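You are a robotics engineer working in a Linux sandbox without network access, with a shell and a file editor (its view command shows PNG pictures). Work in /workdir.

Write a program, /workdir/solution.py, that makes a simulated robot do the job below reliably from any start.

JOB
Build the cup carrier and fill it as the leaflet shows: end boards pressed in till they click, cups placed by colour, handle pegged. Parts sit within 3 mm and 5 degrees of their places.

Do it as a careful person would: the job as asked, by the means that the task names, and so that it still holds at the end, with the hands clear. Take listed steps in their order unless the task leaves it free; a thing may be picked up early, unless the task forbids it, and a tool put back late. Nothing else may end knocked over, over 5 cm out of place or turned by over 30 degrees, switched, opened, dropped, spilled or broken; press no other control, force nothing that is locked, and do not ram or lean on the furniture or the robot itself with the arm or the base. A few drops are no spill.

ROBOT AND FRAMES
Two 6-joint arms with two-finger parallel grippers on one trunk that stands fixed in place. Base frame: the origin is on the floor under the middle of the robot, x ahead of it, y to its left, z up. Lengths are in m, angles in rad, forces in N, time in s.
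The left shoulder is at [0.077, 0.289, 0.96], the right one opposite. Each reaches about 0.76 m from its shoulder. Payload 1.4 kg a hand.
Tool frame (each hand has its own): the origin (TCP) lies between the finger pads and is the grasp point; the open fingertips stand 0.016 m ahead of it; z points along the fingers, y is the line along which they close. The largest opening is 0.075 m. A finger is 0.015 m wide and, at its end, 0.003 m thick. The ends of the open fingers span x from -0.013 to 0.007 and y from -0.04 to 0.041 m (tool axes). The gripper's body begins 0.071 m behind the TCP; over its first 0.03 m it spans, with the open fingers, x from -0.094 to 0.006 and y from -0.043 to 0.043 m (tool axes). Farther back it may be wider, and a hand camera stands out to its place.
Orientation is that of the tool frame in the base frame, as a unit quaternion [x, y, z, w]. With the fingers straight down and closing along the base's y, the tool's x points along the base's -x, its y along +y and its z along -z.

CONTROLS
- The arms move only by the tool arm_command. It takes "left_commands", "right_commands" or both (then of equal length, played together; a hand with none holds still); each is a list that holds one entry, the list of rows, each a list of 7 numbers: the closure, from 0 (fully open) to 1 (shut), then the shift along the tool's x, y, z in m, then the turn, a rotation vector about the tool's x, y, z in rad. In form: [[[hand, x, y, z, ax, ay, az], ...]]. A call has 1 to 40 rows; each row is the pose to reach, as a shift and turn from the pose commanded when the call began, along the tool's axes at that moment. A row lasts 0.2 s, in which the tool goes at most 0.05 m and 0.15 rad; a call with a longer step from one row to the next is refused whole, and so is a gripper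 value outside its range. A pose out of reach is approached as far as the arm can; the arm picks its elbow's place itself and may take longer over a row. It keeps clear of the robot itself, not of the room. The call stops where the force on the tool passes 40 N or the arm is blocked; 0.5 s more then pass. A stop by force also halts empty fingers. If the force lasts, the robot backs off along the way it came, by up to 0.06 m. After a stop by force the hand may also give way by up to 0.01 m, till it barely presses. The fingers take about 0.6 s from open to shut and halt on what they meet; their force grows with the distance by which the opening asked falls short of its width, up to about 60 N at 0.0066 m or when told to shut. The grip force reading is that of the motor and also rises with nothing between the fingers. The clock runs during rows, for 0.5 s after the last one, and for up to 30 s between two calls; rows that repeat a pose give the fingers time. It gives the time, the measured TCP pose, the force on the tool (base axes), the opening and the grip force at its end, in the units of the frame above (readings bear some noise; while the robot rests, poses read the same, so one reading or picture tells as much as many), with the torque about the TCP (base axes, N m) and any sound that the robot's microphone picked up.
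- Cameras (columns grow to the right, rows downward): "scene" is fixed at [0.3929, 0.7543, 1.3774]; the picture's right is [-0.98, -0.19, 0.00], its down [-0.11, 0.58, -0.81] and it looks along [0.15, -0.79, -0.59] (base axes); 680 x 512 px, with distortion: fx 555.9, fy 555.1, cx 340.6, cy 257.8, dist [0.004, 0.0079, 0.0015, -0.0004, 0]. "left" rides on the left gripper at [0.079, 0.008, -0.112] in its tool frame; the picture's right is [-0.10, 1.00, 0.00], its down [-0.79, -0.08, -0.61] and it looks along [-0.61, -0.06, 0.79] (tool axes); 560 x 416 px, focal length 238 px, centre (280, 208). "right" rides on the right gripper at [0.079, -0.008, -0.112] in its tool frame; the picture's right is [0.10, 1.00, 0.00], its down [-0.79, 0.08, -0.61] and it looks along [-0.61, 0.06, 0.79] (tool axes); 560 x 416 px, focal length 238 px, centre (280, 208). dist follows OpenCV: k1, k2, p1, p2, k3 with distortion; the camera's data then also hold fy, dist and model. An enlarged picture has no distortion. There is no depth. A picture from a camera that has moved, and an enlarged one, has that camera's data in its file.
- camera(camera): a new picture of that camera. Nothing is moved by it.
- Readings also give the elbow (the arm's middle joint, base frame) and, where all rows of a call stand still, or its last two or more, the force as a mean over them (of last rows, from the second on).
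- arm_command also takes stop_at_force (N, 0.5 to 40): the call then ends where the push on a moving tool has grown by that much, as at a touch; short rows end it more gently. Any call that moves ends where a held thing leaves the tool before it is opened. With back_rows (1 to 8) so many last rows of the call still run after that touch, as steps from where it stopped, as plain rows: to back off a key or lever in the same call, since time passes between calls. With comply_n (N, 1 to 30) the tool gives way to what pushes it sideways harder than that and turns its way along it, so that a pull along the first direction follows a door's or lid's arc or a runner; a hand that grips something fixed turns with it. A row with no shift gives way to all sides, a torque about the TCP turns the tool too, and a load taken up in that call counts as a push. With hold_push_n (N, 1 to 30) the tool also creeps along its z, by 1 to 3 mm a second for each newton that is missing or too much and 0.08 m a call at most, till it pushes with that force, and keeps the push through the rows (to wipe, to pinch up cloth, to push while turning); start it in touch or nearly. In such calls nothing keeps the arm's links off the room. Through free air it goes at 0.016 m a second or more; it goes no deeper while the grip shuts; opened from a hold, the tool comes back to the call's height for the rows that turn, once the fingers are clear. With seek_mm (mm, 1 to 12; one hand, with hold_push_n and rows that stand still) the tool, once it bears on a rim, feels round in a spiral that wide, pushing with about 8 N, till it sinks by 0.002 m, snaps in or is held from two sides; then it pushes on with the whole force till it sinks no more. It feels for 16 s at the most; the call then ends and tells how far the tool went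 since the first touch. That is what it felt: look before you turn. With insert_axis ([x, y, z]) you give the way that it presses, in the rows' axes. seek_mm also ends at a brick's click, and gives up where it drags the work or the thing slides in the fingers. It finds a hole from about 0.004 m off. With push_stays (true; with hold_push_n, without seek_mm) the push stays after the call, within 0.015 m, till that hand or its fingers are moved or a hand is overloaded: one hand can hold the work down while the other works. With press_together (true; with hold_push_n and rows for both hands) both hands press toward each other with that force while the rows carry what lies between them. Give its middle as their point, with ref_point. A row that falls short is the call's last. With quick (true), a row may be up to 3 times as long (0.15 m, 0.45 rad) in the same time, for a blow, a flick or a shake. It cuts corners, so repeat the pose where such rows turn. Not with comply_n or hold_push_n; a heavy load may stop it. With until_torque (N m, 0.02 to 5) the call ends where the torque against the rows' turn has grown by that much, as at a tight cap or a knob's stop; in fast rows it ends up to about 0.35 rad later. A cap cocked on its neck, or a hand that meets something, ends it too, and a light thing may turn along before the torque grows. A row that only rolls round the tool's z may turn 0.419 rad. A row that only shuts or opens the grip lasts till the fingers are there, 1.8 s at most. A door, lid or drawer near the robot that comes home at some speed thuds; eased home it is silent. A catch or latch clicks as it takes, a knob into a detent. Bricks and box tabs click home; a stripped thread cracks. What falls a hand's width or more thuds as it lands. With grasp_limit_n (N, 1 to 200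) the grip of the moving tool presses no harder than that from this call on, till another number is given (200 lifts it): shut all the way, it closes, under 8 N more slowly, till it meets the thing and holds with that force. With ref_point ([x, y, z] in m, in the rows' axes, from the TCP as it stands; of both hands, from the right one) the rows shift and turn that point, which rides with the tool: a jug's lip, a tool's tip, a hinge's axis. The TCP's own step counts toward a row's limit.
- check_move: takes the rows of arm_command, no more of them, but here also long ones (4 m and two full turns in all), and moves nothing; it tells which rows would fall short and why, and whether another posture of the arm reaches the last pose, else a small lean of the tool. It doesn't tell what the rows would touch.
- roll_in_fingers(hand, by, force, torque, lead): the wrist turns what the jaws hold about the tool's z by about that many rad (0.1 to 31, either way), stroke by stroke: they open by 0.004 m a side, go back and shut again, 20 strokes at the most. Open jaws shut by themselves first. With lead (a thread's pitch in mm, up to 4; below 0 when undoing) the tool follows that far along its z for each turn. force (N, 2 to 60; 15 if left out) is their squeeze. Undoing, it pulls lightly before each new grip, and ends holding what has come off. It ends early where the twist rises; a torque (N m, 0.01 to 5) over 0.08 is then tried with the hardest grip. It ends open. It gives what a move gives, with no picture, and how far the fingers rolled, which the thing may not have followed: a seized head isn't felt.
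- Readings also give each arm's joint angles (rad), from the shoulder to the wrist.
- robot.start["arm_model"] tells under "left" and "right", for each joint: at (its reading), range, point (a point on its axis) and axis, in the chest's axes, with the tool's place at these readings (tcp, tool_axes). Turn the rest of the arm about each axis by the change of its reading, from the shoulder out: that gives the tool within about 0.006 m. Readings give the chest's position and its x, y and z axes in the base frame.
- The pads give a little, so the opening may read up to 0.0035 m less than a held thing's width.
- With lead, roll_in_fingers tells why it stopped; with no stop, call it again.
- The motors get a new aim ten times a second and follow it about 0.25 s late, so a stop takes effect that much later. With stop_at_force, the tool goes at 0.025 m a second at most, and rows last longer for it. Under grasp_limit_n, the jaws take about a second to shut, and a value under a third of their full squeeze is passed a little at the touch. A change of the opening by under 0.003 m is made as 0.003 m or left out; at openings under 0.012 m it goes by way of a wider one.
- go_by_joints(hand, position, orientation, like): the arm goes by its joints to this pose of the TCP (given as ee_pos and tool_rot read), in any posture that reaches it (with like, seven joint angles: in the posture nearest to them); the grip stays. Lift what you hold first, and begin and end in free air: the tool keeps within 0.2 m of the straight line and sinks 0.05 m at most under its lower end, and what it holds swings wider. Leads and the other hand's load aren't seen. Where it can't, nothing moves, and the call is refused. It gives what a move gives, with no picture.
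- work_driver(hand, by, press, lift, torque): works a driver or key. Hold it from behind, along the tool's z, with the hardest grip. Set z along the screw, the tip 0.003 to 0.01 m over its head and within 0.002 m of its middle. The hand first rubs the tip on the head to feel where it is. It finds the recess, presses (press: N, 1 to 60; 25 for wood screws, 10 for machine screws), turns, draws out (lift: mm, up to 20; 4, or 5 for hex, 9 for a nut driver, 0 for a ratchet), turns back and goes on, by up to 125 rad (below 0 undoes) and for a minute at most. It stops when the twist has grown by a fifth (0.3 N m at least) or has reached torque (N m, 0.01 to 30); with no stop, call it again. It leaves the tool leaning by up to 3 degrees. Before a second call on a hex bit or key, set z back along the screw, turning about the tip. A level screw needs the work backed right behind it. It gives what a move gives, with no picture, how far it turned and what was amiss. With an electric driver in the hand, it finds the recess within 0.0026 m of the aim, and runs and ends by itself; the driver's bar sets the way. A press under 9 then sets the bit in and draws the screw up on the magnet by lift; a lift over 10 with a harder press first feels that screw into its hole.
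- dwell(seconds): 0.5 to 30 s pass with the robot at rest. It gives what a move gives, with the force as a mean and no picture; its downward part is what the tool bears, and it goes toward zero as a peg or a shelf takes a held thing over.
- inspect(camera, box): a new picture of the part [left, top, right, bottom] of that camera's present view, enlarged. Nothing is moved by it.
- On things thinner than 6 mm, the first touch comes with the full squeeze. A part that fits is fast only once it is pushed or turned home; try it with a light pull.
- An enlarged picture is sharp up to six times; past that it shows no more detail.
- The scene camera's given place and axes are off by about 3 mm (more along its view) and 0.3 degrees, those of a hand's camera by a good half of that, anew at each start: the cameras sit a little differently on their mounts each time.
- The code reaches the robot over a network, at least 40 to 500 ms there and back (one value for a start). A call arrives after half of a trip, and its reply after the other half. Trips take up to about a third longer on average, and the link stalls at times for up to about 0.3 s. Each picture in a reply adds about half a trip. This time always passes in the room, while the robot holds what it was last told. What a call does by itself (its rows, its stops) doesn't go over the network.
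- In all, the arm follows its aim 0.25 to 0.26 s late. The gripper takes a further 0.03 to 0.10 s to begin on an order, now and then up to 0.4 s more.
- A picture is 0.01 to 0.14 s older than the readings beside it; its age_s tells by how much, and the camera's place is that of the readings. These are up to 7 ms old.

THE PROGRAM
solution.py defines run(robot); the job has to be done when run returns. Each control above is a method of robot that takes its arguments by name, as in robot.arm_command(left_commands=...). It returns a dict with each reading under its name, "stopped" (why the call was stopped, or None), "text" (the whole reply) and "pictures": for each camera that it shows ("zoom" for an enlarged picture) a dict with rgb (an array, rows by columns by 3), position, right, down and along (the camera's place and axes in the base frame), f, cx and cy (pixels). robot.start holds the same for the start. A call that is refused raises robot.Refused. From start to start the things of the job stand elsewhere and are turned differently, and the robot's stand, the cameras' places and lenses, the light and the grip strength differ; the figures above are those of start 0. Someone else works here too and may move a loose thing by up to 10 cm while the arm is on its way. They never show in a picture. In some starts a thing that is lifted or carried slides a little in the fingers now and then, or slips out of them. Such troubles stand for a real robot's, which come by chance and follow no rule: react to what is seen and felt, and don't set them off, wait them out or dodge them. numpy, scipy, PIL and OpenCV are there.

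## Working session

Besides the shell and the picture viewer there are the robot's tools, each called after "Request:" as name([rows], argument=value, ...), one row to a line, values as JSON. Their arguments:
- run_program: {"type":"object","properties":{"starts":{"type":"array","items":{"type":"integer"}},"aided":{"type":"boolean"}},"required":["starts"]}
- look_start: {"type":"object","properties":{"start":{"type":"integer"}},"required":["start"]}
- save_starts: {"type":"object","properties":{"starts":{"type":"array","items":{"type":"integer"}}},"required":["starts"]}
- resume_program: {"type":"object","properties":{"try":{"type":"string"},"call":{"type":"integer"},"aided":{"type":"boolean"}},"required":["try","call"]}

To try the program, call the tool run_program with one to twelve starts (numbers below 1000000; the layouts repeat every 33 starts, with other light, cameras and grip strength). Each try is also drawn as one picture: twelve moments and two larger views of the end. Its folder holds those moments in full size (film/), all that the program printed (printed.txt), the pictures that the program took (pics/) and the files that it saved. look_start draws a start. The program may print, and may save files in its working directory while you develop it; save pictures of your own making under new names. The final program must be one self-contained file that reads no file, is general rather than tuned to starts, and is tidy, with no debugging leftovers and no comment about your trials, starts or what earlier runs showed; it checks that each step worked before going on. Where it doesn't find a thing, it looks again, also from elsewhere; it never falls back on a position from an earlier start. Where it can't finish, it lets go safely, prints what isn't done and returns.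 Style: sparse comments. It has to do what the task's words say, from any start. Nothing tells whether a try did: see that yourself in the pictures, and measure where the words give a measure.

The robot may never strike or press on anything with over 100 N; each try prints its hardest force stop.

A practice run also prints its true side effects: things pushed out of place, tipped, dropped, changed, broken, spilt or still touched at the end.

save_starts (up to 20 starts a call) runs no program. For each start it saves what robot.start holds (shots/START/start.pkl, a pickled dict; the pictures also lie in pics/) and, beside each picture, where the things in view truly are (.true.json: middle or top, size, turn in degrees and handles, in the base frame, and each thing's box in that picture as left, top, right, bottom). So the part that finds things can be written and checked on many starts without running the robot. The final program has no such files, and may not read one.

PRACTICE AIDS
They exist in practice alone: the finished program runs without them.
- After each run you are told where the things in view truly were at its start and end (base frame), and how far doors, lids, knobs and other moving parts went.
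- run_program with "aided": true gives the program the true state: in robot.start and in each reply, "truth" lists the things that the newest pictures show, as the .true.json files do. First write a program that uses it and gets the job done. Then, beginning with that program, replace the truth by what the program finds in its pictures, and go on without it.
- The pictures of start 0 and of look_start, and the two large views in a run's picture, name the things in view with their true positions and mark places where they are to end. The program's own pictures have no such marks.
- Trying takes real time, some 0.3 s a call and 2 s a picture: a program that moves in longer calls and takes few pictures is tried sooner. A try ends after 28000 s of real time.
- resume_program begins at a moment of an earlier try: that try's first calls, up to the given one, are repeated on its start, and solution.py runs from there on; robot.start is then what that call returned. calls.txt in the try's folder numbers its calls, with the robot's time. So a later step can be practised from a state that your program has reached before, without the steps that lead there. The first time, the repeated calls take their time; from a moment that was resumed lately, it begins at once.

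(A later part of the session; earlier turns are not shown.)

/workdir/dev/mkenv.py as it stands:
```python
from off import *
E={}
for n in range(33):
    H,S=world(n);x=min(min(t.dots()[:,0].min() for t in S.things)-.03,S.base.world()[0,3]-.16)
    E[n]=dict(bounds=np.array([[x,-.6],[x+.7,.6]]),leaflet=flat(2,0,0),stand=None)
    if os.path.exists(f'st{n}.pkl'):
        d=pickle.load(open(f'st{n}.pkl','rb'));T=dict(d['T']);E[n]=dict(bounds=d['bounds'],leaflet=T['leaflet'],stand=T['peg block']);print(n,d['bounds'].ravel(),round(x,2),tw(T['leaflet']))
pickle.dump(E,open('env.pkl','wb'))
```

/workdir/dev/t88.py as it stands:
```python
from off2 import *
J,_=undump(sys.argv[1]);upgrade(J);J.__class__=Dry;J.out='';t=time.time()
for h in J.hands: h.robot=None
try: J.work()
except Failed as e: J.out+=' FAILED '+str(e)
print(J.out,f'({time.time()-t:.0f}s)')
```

View /workdir/dev/v/a.png

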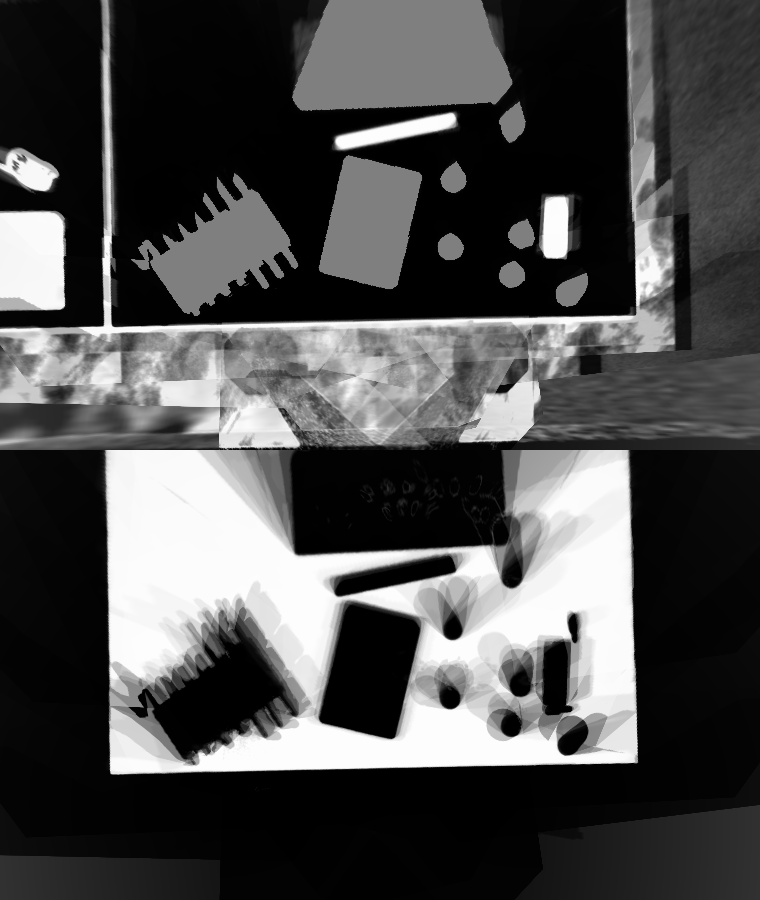

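```bash
cd /workdir/dev/src; cat i_space.py j_grasps.py; sed -n 244,268p m_job.py; grep -n "bounds\|ANYWHERE" *.py ../off2.py ../mkenv.py ../t88.py | cut -c1-60
```

```text
# ---------------------------------------------------------------- where a hand can go

FAR_OFF = 0.03
TIGHT = 3.5 * MM


class Space:
    """How far a hand, with what it carries, stays from the things, the table and the rest of the robot."""

    def __init__(self, hand, things, other=None):
        self.hand, self.shyness = hand, 0.035
        self.things = tree_of(*(n.dots() for n in things))
        self.other = other and tree_of(*(n.dots() for n in other.body))
        self.trunk = tree_of(TRUNK.dots)

    def arm(self, q):
        return np.vstack([apply(T, s.dots) for s, T in zip(LIMBS, self.hand.limbs_at(q))])

    def apart(self, q, hull):
        """How much farther from the other arm this one is than it has to be."""
        return min(nearest(self.other, apply(self.hand.pose_at(q), hull[::3]), self.shyness),
                   nearest(self.other, self.arm(q), max(self.shyness, 0.025)))

    def gap(self, q, hull, floor=TABLE):
        X, arm = apply(self.hand.pose_at(q), hull), self.arm(q)
        return min(X[:, 2].min() - floor, nearest(self.things, X), nearest(self.things, arm),
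                   nearest(self.trunk, np.vstack([X[::3], arm[-len(LIMBS[2].dots):]]), 0.014),
                   self.apart(q, hull) if self.other else FAR_OFF)

    def passes(self, path, hull, least):
        legs = [np.linspace(a, b, int(abs(b - a) @ [30, 30, 25, 18, 15, 8]) + 2) for a, b in zip(path, path[1:])]
        return all(self.gap(q, hull) >= least for q in sorted(np.vstack([path[0], *legs]), key=lambda q: q[1] * 977 % 1))


def tree_of(*clouds):
    return cKDTree(np.vstack(clouds), balanced_tree=False, compact_nodes=False)


def nearest(tree, X, margin=0.0):
    bound = FAR_OFF + margin
    for points in (X[::13], X):
        bound = min(bound, tree.query(points, distance_upper_bound=bound)[0].min())
    return bound - margin


def raised(hand, q, height):
    """Joint angles that take the tool straight up, or as nearly so as the wrist allows."""
    T = shift(z=height) @ hand.pose_at(q)
    outward = np.cross(unit((T[:3, 3] - hand.limbs_at(q)[0][:3, 3]) * [1, 1, 0]), EZ)
    tilts = [pose(T[:3, 3], pose(r=outward * a)[:3, :3] @ T[:3, :3]) for a in np.arange(0, 0.9, 0.03)]
    joints, margin = hand.joints_for(np.array(tilts))
    return joints[np.argmax(margin > 0.03)] if margin.max() > 0.03 else q


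def exits(hand, q):
    """Two columns of joint-space stations that lead off a pose: upward, and back along the fingers."""
    joints, margin = hand.joints_for(hand.pose_at(q) @ np.array([shift(z=-d) for d in (0.035, 0.07, 0.11)]))
    return [[q, *(raised(hand, q, h) for h in (0.035, 0.07, 0.11, 0.15, 0.2))],
            [q, *joints[np.minimum.accumulate(margin) > 0.03]]]


def route(space, start, goal, hull, margins=(0.025, 0.015, 0.008)):
    """A clear way as up to three legs of joint-space stations (off, across, on), or None."""
    random, gaps = np.random.default_rng(0), [space.gap(q, hull) for q in (start, goal)]
    ends = [exits(space.hand, q) for q in (start, goal)]
    for count, least in itertools.product((1, 2), margins):
        if space.passes([start, goal], hull, least if min(gaps) > least else 0.012):
            return [], [goal], []
        ups, downs = ([column[:k + 1] for column in columns[:count] for k, q in enumerate(column)
                       if space.gap(q, hull) >= least
                       and space.passes(column[:k + 1], hull, min(0.6 * gap, gap - 2 * MM, least))]
                      for columns, gap in zip(ends, gaps))
        pairs = sorted(itertools.product(ups, downs), key=lambda p: len(p[0]) + len(p[1]))
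        for k, (up, down) in enumerate(pairs + pairs[::-1][:3] * 12):
            via = (up[-1] + down[-1]) / 2 + (k >= len(pairs)) * random.normal([0, -0.3, 0, 0.1, 0, 0], 0.25)
            across = [np.clip(via, Q_LOW + [0.03, 0.03, 0.57, 0.03, 0.03, 0.03], Q_HIGH - 0.03), down[-1]]
            if space.passes([up[-1], *across], hull, least):
                return up[1:], across, down[-2::-1]
    return None
# ---------------------------------------------------------------- how each part is taken and put in

class Grasp:
    """The tool's pose on a part, its width there, and the openings for taking it and for leaving it in its seat."""

    def __init__(self, T, width, cost, fitting=True, *, spare):
        self.T, self.width, self.cost, self.fitting = T, width * MM, cost, fitting
        self.wide, self.narrow = (width + np.array(spare)) * MM


class Kind:
    """How a part is handled; lengths are in mm.

    `pinches` (x, z, closing axis, width) are where it may be taken from any side, `turns` is its symmetry,
    `mouths` are the distances from home at which it meets an opening, `push` is the force that seats it,
    `play` how loosely it then sits and `leeway` how far off any of its corners may end."""

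    def __init__(self, grasps, pinches, spare, squeeze, turns, mouths, push, play, leeway, way=-EZ):
        self.grasps = [Grasp(*grasp, spare=spare) for grasp in grasps]
        self.spare, self.squeeze = spare, squeeze
        self.turns = np.array([turn(z=2 * math.pi * k / turns) for k in range(turns)])
        self.mouths, self.push, self.way = np.array(mouths) * MM, push, way
        self.play, self.leeway = np.r_[np.array(play[:3]) * MM, np.array(play[3:]) * DEG], leeway * MM
        self.close_grasps = [Grasp(*grasp, spare=[spare[1]] * 2) for grasp in grasps]
        self.odd_grasps = [grasp for pinch in pinches for grasp in all_round(*pinch)]


def all_round(x, z, axis, width):
    site = shift(x * MM, 0, z * MM) @ {'x': turn(z=math.pi / 2), 'y': np.eye(4), 'z': turn(x=math.pi / 2)}[axis]
    return [Grasp(site @ turn(y=angle * DEG) @ turn(z=roll) @ shift(z=(depth - 16) * MM), width,
                  6 / (1 + depth / 2) + abs(x) / 50, False, spare=(13, 13))
            for angle in range(0, 360, 18) for roll in (0, math.pi) for depth in (0, 2.2, 5, 9)]


def by_the_tips(x, low, lean, heading=0):
    """A grasp whose lower fingertip corner is at the height `low`, with the tips' middle at x along its heading."""
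    T = hanging(0, 0, 0, 0, lean)
    tips = apply(T, [[6.5 * MM, 0, 16 * MM], [-5 * MM, 0, 16 * MM]])
    return turn(z=heading * DEG) @ shift(x * MM - tips[:, 0].mean(), 0, low * MM - tips[:, 2].min()) @ T


HOVER = 0.045
CUP = Kind([(by_the_tips(-3 + lean / 5, low, lean), 48.6, abs(lean - 12) / 20 + (low - 49) / 7)
            for low, leans in ((49, (0, 12, 25)), (56, (-12, 0, 12, 23, 34, 44))) for lean in leans]
           + [(by_the_tips(-3 + lean / 5, 50, lean), 48.6, lean / 20, False) for lean in (53, 62)],
           [(0, 22, 'y', 46), (0, 52, 'y', 48)], (18, 6), 25, 24, [42], 0, (2.5, 2.5, 0.5, 0.3, 0.3, 0), 1.7)
KINDS = {
    LONG: Kind([(by_the_tips(x, low, lean), 6, abs(x) / 30 + abs(lean - 5) / 25 + (low - 21) / 5)
                for x, low in ((0, 21), (-62, 26), (0, 28), (58, 26)) for lean in (-15, 0, 10, 20, 32, 42)],
               [(x, z, 'y', 6) for x in (0, 62) for z in (14, 36)] + [(95, 14, 'y', 6)]
               + [(x, 25, 'z', 50) for x in (0, 48, 77)],
               (18, 14), 200, 2, [8], 5, (0.8, 0.5, 0.7, 3, 0.4, 0.3), 2.8),
    CROSS: Kind([(by_the_tips(x - 6 + lean / 3 + (28 - low) / 2, low, lean), 8, 1 + abs(lean - 5) / 25 + (low - 21) / 4)
                 for x in (-31, 31) for low, leans in ((21, (-5, 5, 18)), (27, (-15, -5, 5, 18, 30, 42)))
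                 for lean in leans]
                + [(by_the_tips(x, 22, lean), 8, 2, False) for x, lean in ((55, -10), (58, 0), (64, 15), (-55, 45))],
                [(31, 14, 'y', 8), (31, 28, 'y', 8), (62, 31, 'y', 8), (0, 31, 'y', 8)]
                + [(x, 21, 'z', 42) for x in (16, 48, 70)],
                (10, 10), 200, 2, [42, 21], 8, (0.8, 0.6, 0.8, 1.5, 0.5, 0.5), 2.5),
    END: Kind([(by_the_tips(-4 + lean / 3, low, lean), 8, abs(lean - 5) / 20 + 0.3 * (low < 90))
               for low in (72, 96) for lean in (-15, -7, 0, 8, 16, 26)]
              + [(by_the_tips(-3 + lean / 4, 103, lean, 90), 37, 1.5 + abs(lean - 15) / 20)
                 for lean in (-10, 0, 10, 20, 30, 40)],
              [(31, 16, 'y', 8), (60, 40, 'y', 8), (25, 62, 'y', 8), (0, 100, 'y', 8), (0, 112, 'x', 37)],
              (13, 13), 200, 2, [42, 21, 8], 32, (0.5, 0.5, 0.7, 0.6, 0.3, 0.3), 3),
    BAR: Kind([(by_the_tips(-109 + lean / 30, -5.5, lean), 14, abs(lean - 35) / 15) for lean in (35, 42)]
              + [(by_the_tips(108, -5.5, lean, 180), 14, abs(lean) / 15) for lean in (-20, -10, 0, 10)]
              + [(by_the_tips(x, -5.5, lean), 14, abs(x) / 50 + lean / 30, False)
                 for x in (-100, -50, 0) for lean in (0, 15, 30, 42)],
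              [(x, 0, axis, width) for x in (0, 50, 92) for axis, width in (('y', 14), ('z', 16))],
              (22, 12), 200, 2, [219, 180, 33], 0, (4, 0.6, 0.7, 1.5, 0.3, 0.3), 2, EX),
    PEG: Kind([(hanging(0, 0, 19 * MM, 0, lean) @ shift(x=0.5 * MM, z=-11.5 * MM), 13.6, abs(lean) / 60)
               for lean in (-120, -105, -90, -72, -58, -48, -20, 0, 20, 40, 48, 58, 68, 78, 90, 105, 120)]
              + [(hanging(0, 0, 6 * MM, 0, lean) @ shift(z=-11.5 * MM), 13.6, 2, False) for lean in (90, -90, 120)]
              + [(hanging(0, 0, 0.5 * MM, -side * slant, 90) @ turn(z=side * math.pi / 2) @ shift(-2 * MM, 0, -12 * MM),
                  49, 3.5, False) for slant in (0, 30, 42) for side in (1, -1)],
              [(0, 12, 'y', 13.6)], (13, 8), 40, 24, [24], 0, (0.5, 0.5, 3, 1, 1, 0), 2),
    **{shape: CUP for shape in CUPS.values()}}

# The leaflet: where the parts go on the base, and the pegs on the bar.
PLACES = {
    LONG: [shift(0, y * MM, 6 * MM) for y in (-PITCH, 0, PITCH)],
    CROSS: [flat(x * MM, 0, math.pi / 2, 14 * MM) for x in (-31, 31)],
    END: [flat(x * MM, 0, math.pi / 2, 6 * MM) for x in (-93, 93)],
    **{CUPS[hue]: [shift(x * MM, 31 * MM, 14 * MM), shift(-x * MM, -31 * MM, 14 * MM)]
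       for hue, x in (('blue', -PITCH), ('green', PITCH), ('white', 0))},
    BAR: [shift(z=(6 + HOLE_Z) * MM)],
    PEG: [shift(x * MM, 0, 8 * MM) for x in (-PEG_X, PEG_X)]}


class Option:
    """One way to be at a part: its pose as the grasp takes it, and the joint angles along the stroke that leads there."""

    def __init__(self, part, joints, cost):
        self.part, self.joints, self.cost, self.gap = part, joints, cost, None


def alike(shape, poses):
    """All the poses that a part can't be told apart in; a lying peg is also taken a little from the side."""
    turns = KINDS[shape].turns
    if shape is PEG and poses[0][2, 2] < 0.7:
        level = [T @ turn(z=math.atan2(T[2, 1], T[2, 0])) for T in poses]
        return np.array([T @ turn(z=(half + roll) * DEG) for T in level for half in (0, 180) for roll in (0, -12, 12)])
    return np.array([T @ R for T in poses for R in turns])


def way_up(tool):
    """The steepest way up along which the fingers come off what is between them."""
    return unit(EZ - tool[..., 2:3, 1] * tool[..., :3, 1] - 0.01 * tool[..., :3, 2] * abs(tool[..., 2:3, 1]))


def strokes(shape, poses, grasp, fitting):
    """The tool's poses on its way to each of the part's poses, from home backward."""
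    kind = KINDS[shape]
    length = kind.mouths[0] + 0.02 if fitting else HOVER
    backs = length * (-poses[:, :3, :3] @ kind.way if fitting else way_up(poses @ grasp.T))
    tools = np.repeat((poses @ grasp.T)[:, None], int(length / 0.04) + 2, 1)
    tools[..., :3, 3] += np.linspace(0, 1, tools.shape[1])[:, None] * backs[:, None]
    return tools


def awkwardness(hand, tools):
    joints, margin = hand.joints_for(tools)
    margin, wrist = margin.min(-1), abs(joints[..., 4:] - [math.pi / 2, 0]).max(-2)
    return joints, np.where(margin > 0.06, 10 * np.maximum(0.3 - margin, 0) + wrist @ [0.8, 0.3], np.inf)


def tightness(gap):
    return np.inf if gap < TIGHT else 0.025 / gap - 0.025 / FAR_OFF


def lowness(height):
    return np.inf if height < -MM else 0.6 * max(0, 2 - height / MM)


def reach(spaces, shape, poses, fitting=False, only=None, grasps=None):
    """For each (hand, grasp) that can get at a part in one of these poses, the best way of doing so."""
    poses, grasps, found = alike(shape, poses), grasps or KINDS[shape].grasps, {}
    for space, grasp in [(s, g) for s in spaces for g in dict.fromkeys(grasps + [s.hand.grasp] * bool(s.hand.load))]:
        if fitting > grasp.fitting or (only is not None and (space.hand, grasp) not in only):
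            continue
        hull, shut = hull_at(grasp.narrow if fitting else grasp.wide), hull_at(grasp.width)
        choices = [Option(*o) for o in zip(poses, *awkwardness(space.hand, strokes(shape, poses, grasp, fitting)))]
        while (best := min(choices, key=lambda o: o.cost)).cost < np.inf and best.gap is None:
            best.cost += lowness(apply(best.part @ grasp.T, hull)[:, 2].min() - TABLE)
            best.gap = FAR_OFF
            for q, X in [(q, hull) for q in best.joints] + [(best.joints[0], shut)] * (grasp.fitting > fitting):
                if best.cost < np.inf and best.gap > TIGHT:
                    best.gap = min(best.gap, space.gap(q, X, TABLE - 0.02))
            best.cost += tightness(best.gap)
        if best.cost < np.inf:
            found[space.hand, grasp] = best
    return found


def pair(picks, puts):
    """The best (cost, hand, grasp, pick, put) with one grasp for both."""
    plans = [(pick.cost + grasp.cost + puts[hand, grasp].cost, hand, grasp, pick, puts[hand, grasp])
             for (hand, grasp), pick in picks.items() if (hand, grasp) in puts]
    return min(plans, key=first, default=(np.inf, None, None, None, None))


def outlook(places, shape, T, partners, around=None):
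    """For each of many places on the table, the least cost of getting at a part that is at T in its frame.

    `partners` gives the (hand, grasp) in question and what each costs elsewhere; `around` holds what is in the way."""
    fitting, best, fixed = around is not None, np.full(len(places), np.inf), {}
    for (hand, grasp), extra in partners.items():
        tools = strokes(shape, alike(shape, [T]), grasp, fitting)
        if grasp not in fixed:
            hulls = [apply(tool, hull_at(grasp.narrow if fitting else grasp.wide)) for tool in tools[:, 0]]
            fixed[grasp] = np.array([tightness(nearest(around, X)) if fitting else lowness(X[:, 2].min())
                                     for X in hulls])
        clear = fixed[grasp] < np.inf
        if clear.any():
            costs = awkwardness(hand, places[:, None, None] @ tools[clear][:, [0, -1]])[1] + fixed[grasp][clear]
            best = np.minimum(best, costs.min(1) + grasp.cost + extra)
    return best


class Floor:
    """How much room the things and the table's edges leave at each spot of the table."""

    def __init__(self, things, bounds):
        self.bounds = bounds
        self.tree = tree_of(np.unique(np.round(np.vstack([n.dots() for n in things])[:, :2] / CELL), axis=0) * CELL)

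    def room(self, places, outline):
        X = np.einsum('pij,kj->pki', places[:, :2, :3], outline) + places[:, None, :2, 3]
        edges = np.minimum(X - self.bounds[0], self.bounds[1] - X).min((1, 2)) + 0.008
        return np.minimum(self.tree.query(X, distance_upper_bound=0.08)[0].min(1), edges).clip(max=0.08)

    def places(self, bounds, gap, yaws, outline, least):
        spots = itertools.product(*(np.arange(lo, hi, gap) for lo, hi in np.transpose(bounds)), yaws)
        places = np.array([flat(*spot) for spot in spots])
        return places[self.room(places, outline) > least]


def sparse(X, gap):
    return X[np.unique(np.round(X[:, :2] / gap), axis=0, return_index=True)[1]]
            self.touch_up()

    def put(self, hand, option, seat):
        self.make_room(hand, option.joints)
        fit_in(self, hand.load, hand, hand.grasp, seat)
        self.drags = 0

    def set_right(self, part):
        """Goes back to a part that seems not to be home in its seat; tells whether it had to be touched."""
        seat = part.parent
        goal = seat.parent.world() @ seat.seat
        options = reach(self.spaces(part), part.shape, [goal], True)
        if not options:
            return False
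        hand, grasp = min(options, key=lambda k: k[1].cost + options[k].cost + 20 * (part.shape is PEG and slanting(k[1])))
        relabel(part, part.world() @ inv(goal) @ options[hand, grasp].part)
        self.make_room(hand, options[hand, grasp].joints)
        hand.open(grasp.narrow)
        return fit_in(self, part, hand, grasp, seat)

    def review(self):
        """Looks at the whole carrier with both hands, and notes how far each part is off its place."""
        carrier = self.family(self.base)
        tops = np.vstack([apply(n.world(), n.shape.dots[n.shape.facing[:, 2] > 0.9][::15])
                          for n in carrier if n.shape.hue != 'wood'])
e_find.py:4:ANYWHERE = np.array([[0.1, -0.76], [1.0, 0.76]])
e_find.py:8:def lattice(bounds):
e_find.py:9:    return np.stack(np.meshgrid(*(np.arange(lo, 
e_find.py:27:def table_bounds(views):
e_find.py:28:    spots = lattice(ANYWHERE)
e_find.py:49:def likely_places(views, root, nodes, known, bo
e_find.py:52:    spots = lattice(bounds + [[-half * CELL], [
e_find.py:62:    best[((spots < bounds[0]) | (spots > bounds
e_find.py:90:def search(views, root, nodes, known, bounds, l
e_find.py:93:    for place in itertools.islice(likely_places
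e_find.py:109:        cells = ((X[..., :2] - ANYWHERE[0]) / 
e_find.py:120:    def __init__(self, view, hue, known, bound
e_find.py:133:        plain = ((spots > bounds[0] + 0.006) &
e_find.py:180:def fallen_poses(views, part, known, bounds, c
e_find.py:183:    traces, marks = [Traces(view, shape.hue, k
e_find.py:217:def comb(views, part, known, bounds):
e_find.py:220:    candidates = list(itertools.islice(fallen_
g_survey.py:57:            if search([view], found, [found],
h_stock.py:26:def hunt(views, node, known, bounds):
h_stock.py:30:        worth = search(views, node.parent, [no
h_stock.py:36:def find_leaflet(views, leaflet, known, bounds
h_stock.py:38:    spots = lattice(bounds)
h_stock.py:58:        self.bounds, self.base = table_bounds(
h_stock.py:67:        self.enter(search(views, self.rack.par
h_stock.py:69:        self.enter(find_leaflet(views, self.le
h_stock.py:71:            self.enter(hunt(views, node, self.
j_grasps.py:184:    def __init__(self, things, bounds):
j_grasps.py:185:        self.bounds = bounds
j_grasps.py:190:        edges = np.minimum(X - self.bounds[0
j_grasps.py:193:    def places(self, bounds, gap, yaws, outl
j_grasps.py:194:        spots = itertools.product(*(np.arang
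k_cell.py:32:        self.things, self.stock, self.bounds = 
k_cell.py:213:    def seek(self, views, node, family, known,
k_cell.py:218:            return search(views, foot, parts, 
k_cell.py:219:        return hunt(views, node, known, bounds
k_cell.py:227:                near = np.clip(node.middle()[:
k_cell.py:246:        near = np.clip(spot[:2] + [[-0.18], [0
k_cell.py:257:            worth = self.seek(views, node, fam
k_cell.py:264:                combed = comb(views, node, kno
m_job.py:57:        self.things, self.stock, self.bounds = s
m_job.py:132:        floor = Floor([n for n in self.things i
m_job.py:170:        floor = Floor([n for n in self.things i
m_job.py:220:        floor, outline = Floor([n for n in self
m_job.py:338:            if sunk.max() > sunk[0] + 0.015 or 
m_job.py:503:        floor, space, plans = Floor(others, sel
../off2.py:35:    E=pickle.load(open('env.pkl','rb'))[n];J.b
../mkenv.py:5:    E[n]=dict(bounds=np.array([[x,-.6],[x+.7,.
../mkenv.py:7:        d=pickle.load(open(f'st{n}.pkl','rb'))
```

```bash
cd /workdir/dev/src; cat l_handling.py
```

```text
# ---------------------------------------------------------------- taking, fitting and putting down

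IN_HAND = np.array([3 * MM, 1 * MM, 3 * MM, 0.7 * DEG, 3 * DEG, 0.7 * DEG])
CUP_IN_HAND = np.array([2 * MM, 1 * MM, 2 * MM, 0.4 * DEG, 0.4 * DEG, 0.4 * DEG])
LOCKED = spread(0.3, 0.2, 0.2, 0.1)
LEANS = [turn(x=a * DEG) for a in (-5, 5)]


def relabel(part, T):
    """Gives a part another of the poses that it can't be told apart in."""
    spin, node = inv(part.world()) @ T, part if part.parent.seat is None else part.parent
    node.T = node.T @ spin
    if node.seat is not None:
        node.seat = node.seat @ spin


class Handling(Cell):
    def approach(self, part, hand, grasp, pick):
        """Brings the open hand over a part and looks at it, and at what is round it, from there."""
        relabel(part, pick.part)
        self.make_room(hand, pick.joints[[0, -1]])
        hand.open(grasp.wide)
        tips = apply(pick.part @ grasp.T, hull_at(grasp.wide))[:, 2].min()
        extra = max(corners(part)[:, 2].max() + 0.022 - tips - HOVER, 0)
        self.travel(hand, raised(hand, pick.joints[-1], extra))
        self.look([(hand, np.vstack([corners(part) + 0.06 * d for d in (EX, EY, -EX, -EY)]))], part)
        hand.slide(pose((0.75 * HOVER + extra) * way_up(hand.tool.T)) @ part.world() @ grasp.T)
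        self.look([(hand, corners(part))], part)
        if hand.joints_for(part.world() @ grasp.T)[1] < -0.08:
            raise Upset(f'the {part.name} is farther off than it seemed')

    def grip(self, part, hand, grasp, T, back):
        """Eases the open hand onto a part that is at T, and shuts it."""
        opening = (1 - hand.closure) * OPEN
        for distance, leeway in [(0.02, 1.5)] * 2 + [(0, 0)] + [(0, 1.3)] * 2 * (not grasp.fitting):
            target = pose(distance * back) @ T @ grasp.T
            miss = target[:3, 3] - hand.tool.T[:3, 3]
            if norm(np.cross(miss, back) if distance else miss) > leeway * MM:
                hand.slide(target, 0.25)
        spy('at', tw(inv(T @ grasp.T) @ hand.tool.T))  #DBG
        hand.shut(KINDS[part.shape].squeeze)
        spy('shut', hand.width, tw(inv(T @ grasp.T) @ hand.tool.T))  #DBG
        if abs(hand.width - grasp.width + MM) > 3.5 * MM:
            self.let_go(hand, opening, back)
            self.missed[part] += 1
            raise Upset(f'the {part.name} was missed', None if part.chain()[-1].name != 'foot' else part, 2)

    def let_go(self, hand, width, back=None):
        hand.load = None
        hand.relax()
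        hand.open(width)
        hand.slide(pose(HOVER * (way_up(hand.tool.T) if back is None else back)) @ hand.tool.T, 0.25)

    def hold(self, part, hand, grasp):
        off = twist(inv(hand.tool.T) @ part.world() @ grasp.T) * IN_PLANE
        part.parent = seated(untwist(off), hand.tool, CUP_IN_HAND if KINDS[part.shape] is CUP else IN_HAND)
        part.T, part.share, hand.load, hand.grasp = inv(grasp.T), 1.0, part, grasp
        self.fallen.discard(part)

    def check_hold(self, hand):
        """Where a look has shown that the part slid in the fingers, the plan has to be made anew."""
        part, slid = hand.load, untwist(twist(hand.load.parent.T) * IN_PLANE)
        if has_slid(slid, 8):
            self.hold(part, hand, Grasp(inv(slid @ part.T), hand.grasp.width / MM, 2, hand.grasp.fitting,
                                        spare=KINDS[part.shape].spare))
            raise Slid(f'the {part.name} slid in the fingers')

    def take(self, part, hand, grasp, pick):
        self.approach(part, hand, grasp, pick)
        self.grip(part, hand, grasp, part.world(), way_up(hand.tool.T))
        self.hold(part, hand, grasp)
        hand.slide(shift(z=HOVER) @ hand.tool.T, free=False)

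    def lower(self, hand, option):
        """Brings what the hand holds down onto the bare table."""
        part = hand.load
        self.make_room(hand, option.joints[[0, -1]])
        self.travel(hand, option.joints[-1])
        self.look([(hand, np.vstack([corners(part), corners(part, option.part)]))], part)
        self.check_hold(hand)
        for height in (0.015, 0.002):
            hand.slide(shift(z=height) @ option.part @ inv(part.world()) @ hand.tool.T, 0.2, free=height > 0.01)
        hand.press(-3.5 * EZ)

    def set_down(self, hand, option):
        part = hand.load
        self.lower(hand, option)
        heading = math.atan2(*part.world()[1::-1, 2]) if part.shape is PEG else yaw_of(option.part)
        part.parent = Node('foot', T=flat(*part.world()[:2, 3], heading), play=LOOSE)
        part.T = RESTS[part.shape][0][0]
        self.let_go(hand, hand.grasp.wide)
        self.look([(hand, corners(part))], part)

    def hand_over(self, giver, joints, grasp, spin, start):
        """Holds a part out in the air, where the other hand, coming from the joint angles `start`, takes it."""
        part, taker = giver.load, self.other(giver)
        self.park(taker)
        self.travel(giver, joints)
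        taker.open(grasp.wide)
        if not self.try_travel(taker, start):
            raise Upset(f'the {taker.name} hand has no clear way')
        for distance in (0.035, None):
            self.look([(hand, corners(part)) for hand in self.hands], part)
            if distance:
                taker.slide(part.world() @ spin @ grasp.T @ shift(z=-distance), 0.25)
        self.grip(part, taker, grasp, part.world() @ spin, -taker.tool.T[:3, 2])
        part.T = part.T @ spin
        self.hold(part, taker, grasp)
        self.let_go(giver, giver.grasp.wide, -giver.tool.T[:3, 2])
        self.park(giver)

    def drag(self, handle, hand, grasp, pick, stations):
        """Slides the carrier over the table through the stations, by one of its own parts."""
        foot = handle.chain()[-1]
        start = foot.T
        self.make_room(hand, hand.joints_for(stations @ inv(start) @ pick.part @ grasp.T)[0])
        self.approach(handle, hand, grasp, pick)
        self.grip(handle, hand, grasp, handle.world() @ upright(handle.parent), EZ)
        hold = inv(foot.T) @ hand.tool.T
        tools = stations @ inv(start) @ foot.T @ hold
        try:
            hand.drive(hand.joints_for(tools)[0], 0.25, -3 * EZ, free=False)
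            lag = levelled(tools[-1] @ inv(hold)) @ inv(levelled(hand.tool.T @ inv(hold)))
            spy('dragged', tw(inv(tools[-1]) @ hand.tool.T), hand.force)  #DBG
            hand.slide(between(tools[-1], lag @ tools[-1], 0.8), 0.2, -3 * EZ, free=False)
            spy('dragged', tw(inv(tools[-1]) @ hand.tool.T), hand.force)  #DBG
            hand.relax()
        finally:
            foot.T = levelled(hand.tool.T @ inv(hold))
            self.let_go(hand, grasp.narrow)
        self.look([(hand, corners(self.family(handle)[0]))], handle, LEANS[:2 * (handle.shape is LONG)])

    def sweep(self, part, hand, joints, T):
        """Draws the shut fingers through the joints, so that they bring a part to about T."""
        self.make_room(hand, joints)
        hand.open(0)
        self.travel(hand, joints[0])
        tools, was = np.array([hand.pose_at(q) for q in joints[1:]]), part.world()
        self.look([(hand, corners(part))], part)
        tools = pose(apply(part.world() @ inv(was), tools[0, :3, 3]) - tools[0, :3, 3]) @ tools
        for height in (0.022, 0):
            hand.slide(shift(z=height) @ tools[0], 0.25)
        hand.drive(np.clip(hand.joints_for(tools[1:])[0], Q_LOW, Q_HIGH), 0.25, free=False)
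        part.parent.T, self.missed[part] = T @ inv(part.T), 0
        hand.open(OPEN)
        self.find_again(part)


def misfit(part, goal=None):
    """How far each corner of a part, or each end of a round one's axis, is from its place, in that place's axes."""
    X = part.shape.corners * ([0, 0, 1] if len(KINDS[part.shape].turns) > 2 else 1)
    goal = part.parent.parent.world() @ part.parent.seat if goal is None else goal
    return apply(inv(goal) @ part.world(), X) - X


def upright(seat):
    """What would turn a seated part back to how it should stand, leaving it where it is."""
    return pose(r=(inv(seat.T) @ seat.seat)[:3, :3])


class Fitting:
    """Puts a part into its seat, or sets it right there, while the other hand looks on."""
    plunge, inside = 5 * MM, 4 * MM

    def __init__(self, cell, part, hand, grasp, seat):
        self.cell, self.part, self.hand, self.grasp, self.seat = cell, part, hand, grasp, seat
        self.kind, self.watched, self.lead = KINDS[part.shape], False, np.zeros(3)

    def goal(self, depth=0.0):
        return self.seat.parent.world() @ self.seat.seat @ pose(-self.kind.way * depth)

    def inward(self):
        return self.goal()[:3, :3] @ self.kind.way

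    def aim(self, depth, lead=0):
        hold = inv(self.part.world()) @ self.hand.tool.T if self.hand.load else self.grasp.T
        return self.goal(depth) @ pose(self.bias(depth) + lead) @ hold

    def bias(self, depth):
        """By how much the part is to be beside its line at this depth."""
        return np.zeros(3)

    def depth(self):
        return -(misfit(self.part, self.goal()) @ self.kind.way).mean()

    def stray(self, end=1):
        """By how much the corners of the leading end (1) or of the other one (-1) are off their lines."""
        shape, way = self.part.shape, self.kind.way
        off = misfit(self.part, self.goal())[end * (shape.corners - shape.centre) @ way > 0]
        return (off - self.bias(self.depth())) * (1 - abs(way))

    def aside(self):
        return norm(self.stray(), axis=1).max()

    def learn(self, miss):
        """A soft arm strays the same way each time, so the next move leads it the other way."""
        self.lead = np.clip(self.lead - miss, -5 * MM, 5 * MM)

    def sits(self):
        return self.clicked() and norm(misfit(self.part), axis=1).max() < self.kind.leeway

    def clicked(self):
        return True

    def watch(self, depth):
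        dots, hand = self.part.shape.dots, self.hand
        leading = dots[np.argsort(-dots @ self.kind.way)[:len(dots) // 4:len(dots) // 200 + 1]]
        joints = hand.joints_for(np.array([self.aim(depth + 0.01), self.aim(depth / 2), self.aim(0)]))[0]
        self.watched = self.cell.watch(self.cell.other(hand), apply(self.goal(depth), leading), [*joints, hand.q])

    def look(self, guesses=()):
        focus = np.vstack([corners(self.part), corners(self.part, self.goal())])
        hands = [self.hand, self.cell.other(self.hand)][:1 + self.watched]
        self.cell.look([(hand, focus) for hand in hands], self.part, guesses)
        self.note('seen', tw(self.part.parent.T if self.hand.load else np.eye(4)))  #DBG

    def note(self, word, *more):  #DBG
        spy('    ', word, tw(inv(self.goal()) @ self.part.world()), self.hand.force, *more)  #DBG

    def close_in(self, depth, aside, along, goes):
        """Small moves scatter, so they are repeated till the readings are near enough (mm)."""
        for _ in range(goes):
            if self.aside() < aside * MM and abs(self.depth() - depth) < along * MM:
                break
            self.hand.slide(self.aim(depth), 0.15)
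            self.note('again')  #DBG

    def line_up(self, depth):
        if self.aside() > 0.035:
            raise Upset(f'the {self.part.name} has strayed from its seat')
        self.hand.slide(self.aim(depth), 0.2)
        self.look()
        self.close_in(depth, 1.4, 3, 2)

    def enter(self, mouth, goes):
        """One go at an opening: line up, move in softly, and jiggle where the part stands on the rim."""
        self.line_up(mouth + 5 * MM)
        self.hand.slide(self.aim(mouth - self.plunge, self.lead), 0.15, free=False)
        self.note('in')  #DBG
        if self.depth() > mouth - self.inside:
            self.hand.shake(2.5 * self.inward(), min(1 + 0.1 * goes, 1.4))
            self.note('shaken')  #DBG
        if self.depth() > mouth - 2.5 * MM:
            self.learn(0.6 * self.stray().mean(0))

    def next_mouth(self, inside=None):
        """The opening that the part has yet to enter, or 0."""
        return max([0, *self.kind.mouths[self.kind.mouths < self.depth() + (inside or self.inside)]])

    def bring_home(self, goes):
        hand, push = self.hand, self.kind.push
        hand.slide(self.aim(0), 0.15, free=False)
        self.note('down')  #DBG
        if self.depth() > 3 * MM:
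            hand.shake(3 * self.inward())
        hand.press(min(push * (1 + 0.6 * goes), push + 3 * goes + 9 * (push < 30)) * self.inward())
        self.note('pressed')  #DBG
        hand.press(np.zeros(3))
        self.look()
        return abs(self.depth()) < 2 * MM and self.clicked()

    def insert(self):
        """Works the part through its openings; tells whether it is past the last of them."""
        goes, last = 0, None
        for _ in range(24):
            mouth = self.next_mouth()
            goes, last = goes + 1 if mouth == last else 0, mouth
            if goes > (7 if mouth else 3):
                break
            if not goes:
                self.lead = np.zeros(3)
            try:
                if mouth:
                    self.enter(mouth, goes)
                elif self.bring_home(goes):
                    break
            except Stopped:
                pass
        return not mouth

    def release(self):
        off = twist(inv(self.goal()) @ self.part.world())
        play = 1.5 * self.kind.play + np.r_[abs(self.kind.way), 0, 0, 0]
        self.seat.T = self.seat.seat @ untwist(np.clip(off, -play, play))
        self.part.parent, self.part.T = self.seat, np.eye(4)
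        self.cell.let_go(self.hand, self.grasp.narrow, -self.inward())
        self.look(LEANS[:2 * (self.part.shape is LONG)])
        spy('SITS', self.part.name, norm(misfit(self.part), axis=1).max())  #DBG

    def grip_again(self):
        T = self.part.world() @ upright(self.seat)
        self.cell.grip(self.part, self.hand, self.grasp, T, -self.inward())
        self.cell.hold(self.part, self.hand, self.grasp)
        self.look()

    def work(self):
        hand, sag = self.hand, self.hand.sag
        self.watch(self.kind.mouths[0] if hand.load else 0)
        self.look()
        if hand.load:
            self.cell.check_hold(hand)
        for goes in range(4):
            if not hand.load:
                if self.sits():
                    break
                self.grip_again()
            if not self.insert():
                raise Upset(f'the {self.part.name} does not go in')
            hand.sag = (sag + hand.sag) / 2
            self.release()
        return goes > 0

    def run(self):
        """Tells whether the part was touched. After a trouble it stays if it is well in, and is else drawn out."""
        hand, hover = self.hand, self.kind.mouths[0] + 0.02
        joints = hand.joints_for(self.aim(hover))[0]
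        self.cell.travel(hand, raised(hand, joints, 0.025) if hand.load and self.kind.way[2] else joints)
        hand.heard = ''
        try:
            return self.work()
        except Upset as upset:
            if hand.load and upset.lost is not hand.load:
                if self.depth() < self.kind.mouths[-1] - 6 * MM and self.aside() < 5 * MM:
                    self.release()
                elif self.depth() < hover - 8 * MM:
                    hand.slide(pose((self.depth() - hover) * self.inward()) @ hand.tool.T, 0.2, free=False)
            raise


class CrossFitting(Fitting):
    def slats(self):
        return [n for n in self.cell.family(self.seat) if n.shape is LONG]

    def bias(self, depth):
        """The long slats may lean, so their tops are met half way."""
        offsets = [wrap(apply(inv(self.goal()) @ n.world(), [0, 0, 0.029])[0], PITCH * MM) for n in self.slats()]
        return EX * (min(offsets) + max(offsets)) / 2 * (depth > 0.012)

    def release(self):
        for slat in self.slats():
            slat.parent.play = np.minimum(slat.parent.play, self.kind.play)
        super().release()


class EndFitting(Fitting):
    def clicked(self):
        if 'snap' in self.hand.heard:
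            self.cell.clicked.add(self.part)
            for slat in (n for n in self.cell.family(self.seat) if n.shape in (LONG, CROSS)):
                slat.parent.play = LOCKED
        return self.part in self.cell.clicked


class CupFitting(Fitting):
    plunge = 10 * MM

    def bias(self, depth):
        """It comes down clear of the end board."""
        return self.seat.seat[0, :3] * -0.11 * self.seat.seat[0, 3] * (depth > 0.055)

    def bring_home(self, goes):
        if self.depth() > 6 * MM:
            self.line_up(4 * MM)
        self.close_in(0.3 * MM, 0.8, 1.2, 8)
        self.look()
        return self.aside() < (1.1 + 0.2 * goes) * MM and self.depth() < 2 * MM


class BarFitting(Fitting):
    plunge, inside = 14 * MM, 9 * MM

    def enter(self, mouth, goes):
        if not goes:
            self.watch(mouth)
        super().enter(mouth, goes)
        self.look()

    def bring_home(self, goes):
        self.hand.slide(self.aim(0), 0.15)
        if self.depth() > 3 * MM:
            self.hand.shake(3 * self.inward())
        self.close_in(0, 3, 0.7, 6)
        self.look()
        return abs(self.depth()) < MM


def slanting(grasp):
    return grasp.T[2, 2] > -0.85


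class PegFitting(Fitting):
    """A peg is a push fit and would turn in slanting fingers, so these only start it, if others can take over."""

    def __init__(self, cell, part, hand, grasp, seat):
        super().__init__(cell, part, hand, grasp, seat)
        grasps = [g for _, g in reach(cell.spaces(part), PEG, [self.goal()], True)]
        self.enough = 0.0185 if slanting(grasp) and not all(map(slanting, grasps)) else 0.7 * MM

    def bias(self, depth):
        """On its way in it takes the bar to the middle."""
        return self.seat.seat[0, :3] * -misfit(self.seat.parent)[:, 0].mean() * (depth < 0.012)

    def sits(self):
        return self.depth() < self.enough + 0.8 * MM and norm(self.bias(self.enough)) < KINDS[BAR].leeway

    def enter(self, mouth, goes):
        super().enter(mouth, goes)
        self.look()

    def next_mouth(self):
        """It sticks as soon as its tip is in."""
        return super().next_mouth(0.5 * MM if self.aside() < 1.8 * MM else None)

    def bring_home(self, goes):
        """It goes in bit by bit, under a push that grows only while it stands still."""
        hand, push = self.hand, 4
        hand.shut(200)
        for k in range(40):
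            before = self.depth()
            if before < self.enough - goes * 0.3 * MM or push > (30 if before < 0.019 else 18):
                break
            hand.slide(self.aim(max(before - 3 * MM, 0), self.lead), 0.15, push * self.inward(), free=False)
            self.note('step', push, self.lead * 1e3)  #DBG
            self.learn(0.4 * self.stray(-1).mean(0))
            push += 2 * (before - self.depth() < 1.2 * MM)
            if k % 4 == 3:
                self.look()
        if self.enough < MM:
            hand.press(min(push + 4 + 3 * goes, 33) * self.inward())
        hand.press(np.zeros(3))
        self.look()
        if self.depth() < 1.5 * MM:
            self.centre_bar()
        return self.depth() < self.enough + 0.6 * MM

    def centre_bar(self):
        bar, hand = self.seat.parent, self.hand
        along = bar.world()[:3, 0]
        for least in (1.4 * MM, 0.9 * MM, 0.9 * MM):
            off = (self.part.world() - self.goal())[:3, 3] @ along + misfit(bar)[:, 0].mean()
            if abs(off) < least:
                break
            hand.slide(pose(-off * along) @ hand.tool.T, 0.15)
            self.note('centred', off)  #DBG


def fit_in(cell, part, hand, grasp, seat):
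    fittings = {CROSS: CrossFitting, END: EndFitting, BAR: BarFitting, PEG: PegFitting,
                **dict.fromkeys(CUPS.values(), CupFitting)}
    return fittings.get(part.shape, Fitting)(cell, part, hand, grasp, seat).run()
```

```bash
cd /workdir/runs; for d in 02[37]_* 03[0-4]_*; do [ -f $d/log.txt ] && echo "$d $(grep -m 16 -E '^[0-9]+ [0-9]+s (rack|leaflet|green cup|blue cup|white cup|handle bar|peg block|peg) [0-9]' $d/log.txt | sed -E 's/^[0-9]+ [0-9]+s //; s/ \[.*//; s/[a-z ]+ //' | tr '\n' ' ')"; done; cat ../dev/off2.py ../dev/mkenv.py ../dev/t88.py
```

```text
023_start0 0.78 1.88 0.82 0.82 0.71 0.66 0.84 0.84 0.84 0.85 0.78 0.65 
023_start1 0.75 1.96 0.84 0.83 0.74 0.7 0.84 0.83 0.86 0.84 0.78 0.72 
023_start10 0.8 1.91 0.77 0.74 0.64 0.62 0.81 0.79 0.85 0.84 0.75 0.73 
023_start12 0.78 1.89 0.82 0.8 0.77 0.73 0.84 0.78 0.88 0.85 0.8 0.73 
023_start15 0.74 1.96 0.86 0.84 0.81 0.78 0.85 0.85 0.87 0.86 0.81 0.77 
023_start16 0.73 1.63 0.82 0.81 0.72 0.72 0.85 0.79 0.85 0.83 0.8 0.72 
023_start2 0.71 1.78 0.84 0.84 0.75 0.75 0.85 0.84 0.84 0.85 0.83 0.68 
023_start4 0.75 1.93 0.83 0.8 0.7 0.68 0.82 0.79 0.86 0.83 0.71 0.68 
023_start6 0.71 1.93 0.83 0.79 0.72 0.71 0.84 0.83 0.85 0.81 0.77 0.75 
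023_start7 0.8 1.93 0.85 0.85 0.81 0.78 0.85 0.83 0.85 0.84 0.82 0.76 
023_start8 0.69 1.82 0.84 0.82 0.78 0.74 0.83 0.82 0.86 0.8 0.7 0.7 
023_start9 0.76 1.93 0.82 0.8 0.74 0.68 0.84 0.83 0.85 0.84 0.79 0.79 
027_start0 0.78 1.88 0.82 0.82 0.71 0.65 0.84 0.84 0.85 0.85 0.79 0.6 
027_start1 0.75 1.97 0.84 0.83 0.73 0.7 0.84 0.83 0.86 0.85 0.78 0.72 
027_start10 0.8 1.89 0.78 0.74 0.61 0.61 0.8 0.79 0.84 0.84 0.75 0.72 
027_start12 0.78 1.89 0.83 0.8 0.77 0.72 0.84 0.78 0.88 0.84 0.8 0.73 
027_start15 0.74 1.96 0.86 0.84 0.81 0.79 0.85 0.85 0.87 0.86 0.81 0.77 
027_start16 0.74 1.62 0.83 0.81 0.73 0.72 0.85 0.79 0.85 0.83 0.8 0.66 
027_start2 0.71 1.78 0.85 0.84 0.74 0.74 0.85 0.84 0.85 0.85 0.83 0.68 
027_start21 0.8 1.67 0.85 0.85 0.79 0.76 0.85 0.84 0.87 0.85 0.81 0.77 
027_start3 0.77 1.76 0.79 0.79 0.72 0.66 0.83 0.8 0.86 0.77 0.67 0.52 
027_start4 0.75 1.93 0.82 0.8 0.7 0.67 0.82 0.79 0.86 0.82 0.72 0.69 
027_start8 0.69 1.82 0.83 0.82 0.79 0.74 0.83 0.82 0.86 0.81 0.74 0.68 
027_start9 0.75 1.94 0.82 0.8 0.72 0.68 0.84 0.83 0.86 0.84 0.79 0.79 
034_start66 0.8 1.86 0.85 0.85 0.78 0.73 0.86 0.86 0.86 0.86 0.8 0.73 
034_start73 0.71 1.96 0.84 0.84 0.76 0.7 0.84 0.83 0.83 0.83 0.8 0.6 
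034_start78 0.75 1.89 0.84 0.82 0.81 0.76 0.86 0.81 0.88 0.85 0.81 0.75 
034_start79 0.79 1.93 0.83 0.81 0.72 0.69 0.85 0.83 0.87 0.86 0.8 0.8 
034_start80 0.73 1.89 0.77 0.78 0.7 0.7 0.8 0.74 0.86 0.84 0.79 0.74 
034_start81 0.78 1.96 0.86 0.86 0.78 0.79 0.86 0.85 0.86 0.86 0.81 0.8 
034_start82 0.77 1.63 0.86 0.83 0.77 0.74 0.85 0.81 0.86 0.83 0.81 0.74 
034_start83 0.7 1.88 0.84 0.82 0.73 0.7 0.85 0.79 0.86 0.84 0.75 0.74 
034_start84 0.73 1.95 0.83 0.78 0.75 0.72 0.84 0.81 0.85 0.84 0.82 0.75 
034_start85 0.74 1.96 0.84 0.82 0.76 0.76 0.86 0.86 0.87 0.86 0.8 0.75 
034_start86 0.76 1.92 0.78 0.76 0.67 0.64 0.81 0.8 0.87 0.82 0.79 0.75 
034_start87 0.7 1.65 0.83 0.83 0.79 0.71 0.86 0.84 0.46 0.85 0.81 0.75 
from off import *
VERB=len(sys.argv)>2
if not VERB: spy=lambda *a:None;import dbg;dbg.spy=spy
class Dry(Job):
    def go(s,hand,q):
        s.make_room(hand,[q]);p=s.way_to(hand,q)
        if p is None: s.park(s.other(hand));p=s.way_to(hand,q)
        if p is None: s.out+='(noway)'
        hand.q=hand.goal=q;hand.refresh()
    def park(s,h): h.q=h.goal=backward(h.side,stance(h,PARKED))[0];h.refresh()
    def take(s,part,hand,grasp,pick):
        hand.width=grasp.wide;s.go(hand,pick.joints[-1]);s.c=pick.cost+grasp.cost;part.T=inv(part.parent.world())@hand.tool.T@inv(grasp.T);s.hold(part,hand,grasp);hand.width=grasp.width
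    def touch_up(s): return {}
    def put(s,hand,o,seat):
        s.go(hand,o.joints[-1]);p=hand.load;host=s.host(p.shape);p.parent=seat;s.drags=0;p.T=np.eye(4);hand.load=None
        s.out+=f' {p.name}{hand.name[0]}{s.c+o.cost:.0f}'
    def set_down(s,hand,o):
        s.go(hand,o.joints[-1]);p=hand.load;rest=RESTS[p.shape][0][0]
        p.parent=Node('foot',T=flat(*o.part[:2,3],yaw_of(o.part) if p.shape is not PEG else math.atan2(*o.part[1::-1,2])),play=LOOSE);p.T=rest;hand.load=None
        s.out+=f' ~{p.name}{hand.name[0]}{s.c+o.cost:.0f}'
    def drag(s,handle,hand,grasp,pick,st):
        s.go(hand,pick.joints[-1]);hand.q=hand.joints_for(shift(z=HOVER)@st[-1]@inv(st[0])@pick.part@grasp.T)[0];hand.refresh()
        s.base.parent.T=st[-1];s.out+=f' [{st[-1][0,3]:.2f},{st[-1][1,3]:.2f},{wrap(yaw_of(st[-1])/DEG-90,180)+90:.0f}]'
    def hand_over(s,giver,joints,grasp,spin,start):
        part,taker=giver.load,s.other(giver);s.park(taker);s.go(giver,joints);taker.width=grasp.wide
        if s.way_to(taker,start) is None: s.out+='(noway-taker)'
        taker.q=taker.goal=taker.joints_for(part.world()@spin@grasp.T)[0];taker.refresh();part.T=part.T@spin;s.hold(part,taker,grasp);taker.width=grasp.width
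        giver.load=None;giver.width=giver.grasp.wide;giver.q=giver.joints_for(giver.tool.T@shift(z=-HOVER))[0];giver.refresh()
        if s.way_to(giver,backward(giver.side,stance(giver,PARKED))[0]) is None: s.out+='(noway-giver)'
        s.park(giver);s.out+=' HANDOVER'
    def sweep(s,bar,hand,joints,T):
        s.go(hand,joints[0]);hand.q=joints[-1];hand.refresh();bar.parent.T=T@inv(bar.T);s.out+=' RAKE'+hand.name[0]
def dry(n):
    H,S=world(n);J=Dry.__new__(Dry);J.hands=H;J.things=S.things;J.base=S.base;J.bar=S.bar
    E=pickle.load(open('env.pkl','rb'))[n];J.bounds=E['bounds'];J.things.append(loose('leaflet',LEAFLET,E['leaflet']))
    if E['stand'] is not None: J.things.append(loose('stand',STAND,E['stand']))
    if os.path.exists(f'st{n}.pkl'):
        for p,T in zip(S.pegs,[T for k,T in pickle.load(open(f'st{n}.pkl','rb'))['T'] if k=='peg']): p.T=RESTS[PEG][int(T[2,2]>.5)][0];p.parent.T=T@inv(p.T)
    J.rakes=Counter();J.clicked,J.fallen,J.lost,J.missed=set(),set(),[],Counter();J.cups,J.pegs,J.off,J.drags,J.troubles,J.mends=S.cups,S.pegs,{},0,Counter(),Counter();J.steps=[S.plates[:3],S.plates[3:5],S.plates[5:],S.cups,[S.bar],S.pegs];B=S.base.world()
    J.out=f'{n:2d} [{B[0,3]:.2f},{B[1,3]:.2f},{wrap(yaw_of(B)/DEG-90,180)+90:.0f}]';t=time.time()
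    try: J.work()
    except Failed as e: J.out+=' FAILED '+str(e)
    print(J.out,f'({time.time()-t:.0f}s)',flush=True);return J
if __name__=='__main__':
    for n in eval(sys.argv[1]): dry(n)
from off import *
E={}
for n in range(33):
    H,S=world(n);x=min(min(t.dots()[:,0].min() for t in S.things)-.03,S.base.world()[0,3]-.16)
    E[n]=dict(bounds=np.array([[x,-.6],[x+.7,.6]]),leaflet=flat(2,0,0),stand=None)
    if os.path.exists(f'st{n}.pkl'):
        d=pickle.load(open(f'st{n}.pkl','rb'));T=dict(d['T']);E[n]=dict(bounds=d['bounds'],leaflet=T['leaflet'],stand=T['peg block']);print(n,d['bounds'].ravel(),round(x,2),tw(T['leaflet']))
pickle.dump(E,open('env.pkl','wb'))
from off2 import *
J,_=undump(sys.argv[1]);upgrade(J);J.__class__=Dry;J.out='';t=time.time()
for h in J.hands: h.robot=None
try: J.work()
except Failed as e: J.out+=' FAILED '+str(e)
print(J.out,f'({time.time()-t:.0f}s)')
```

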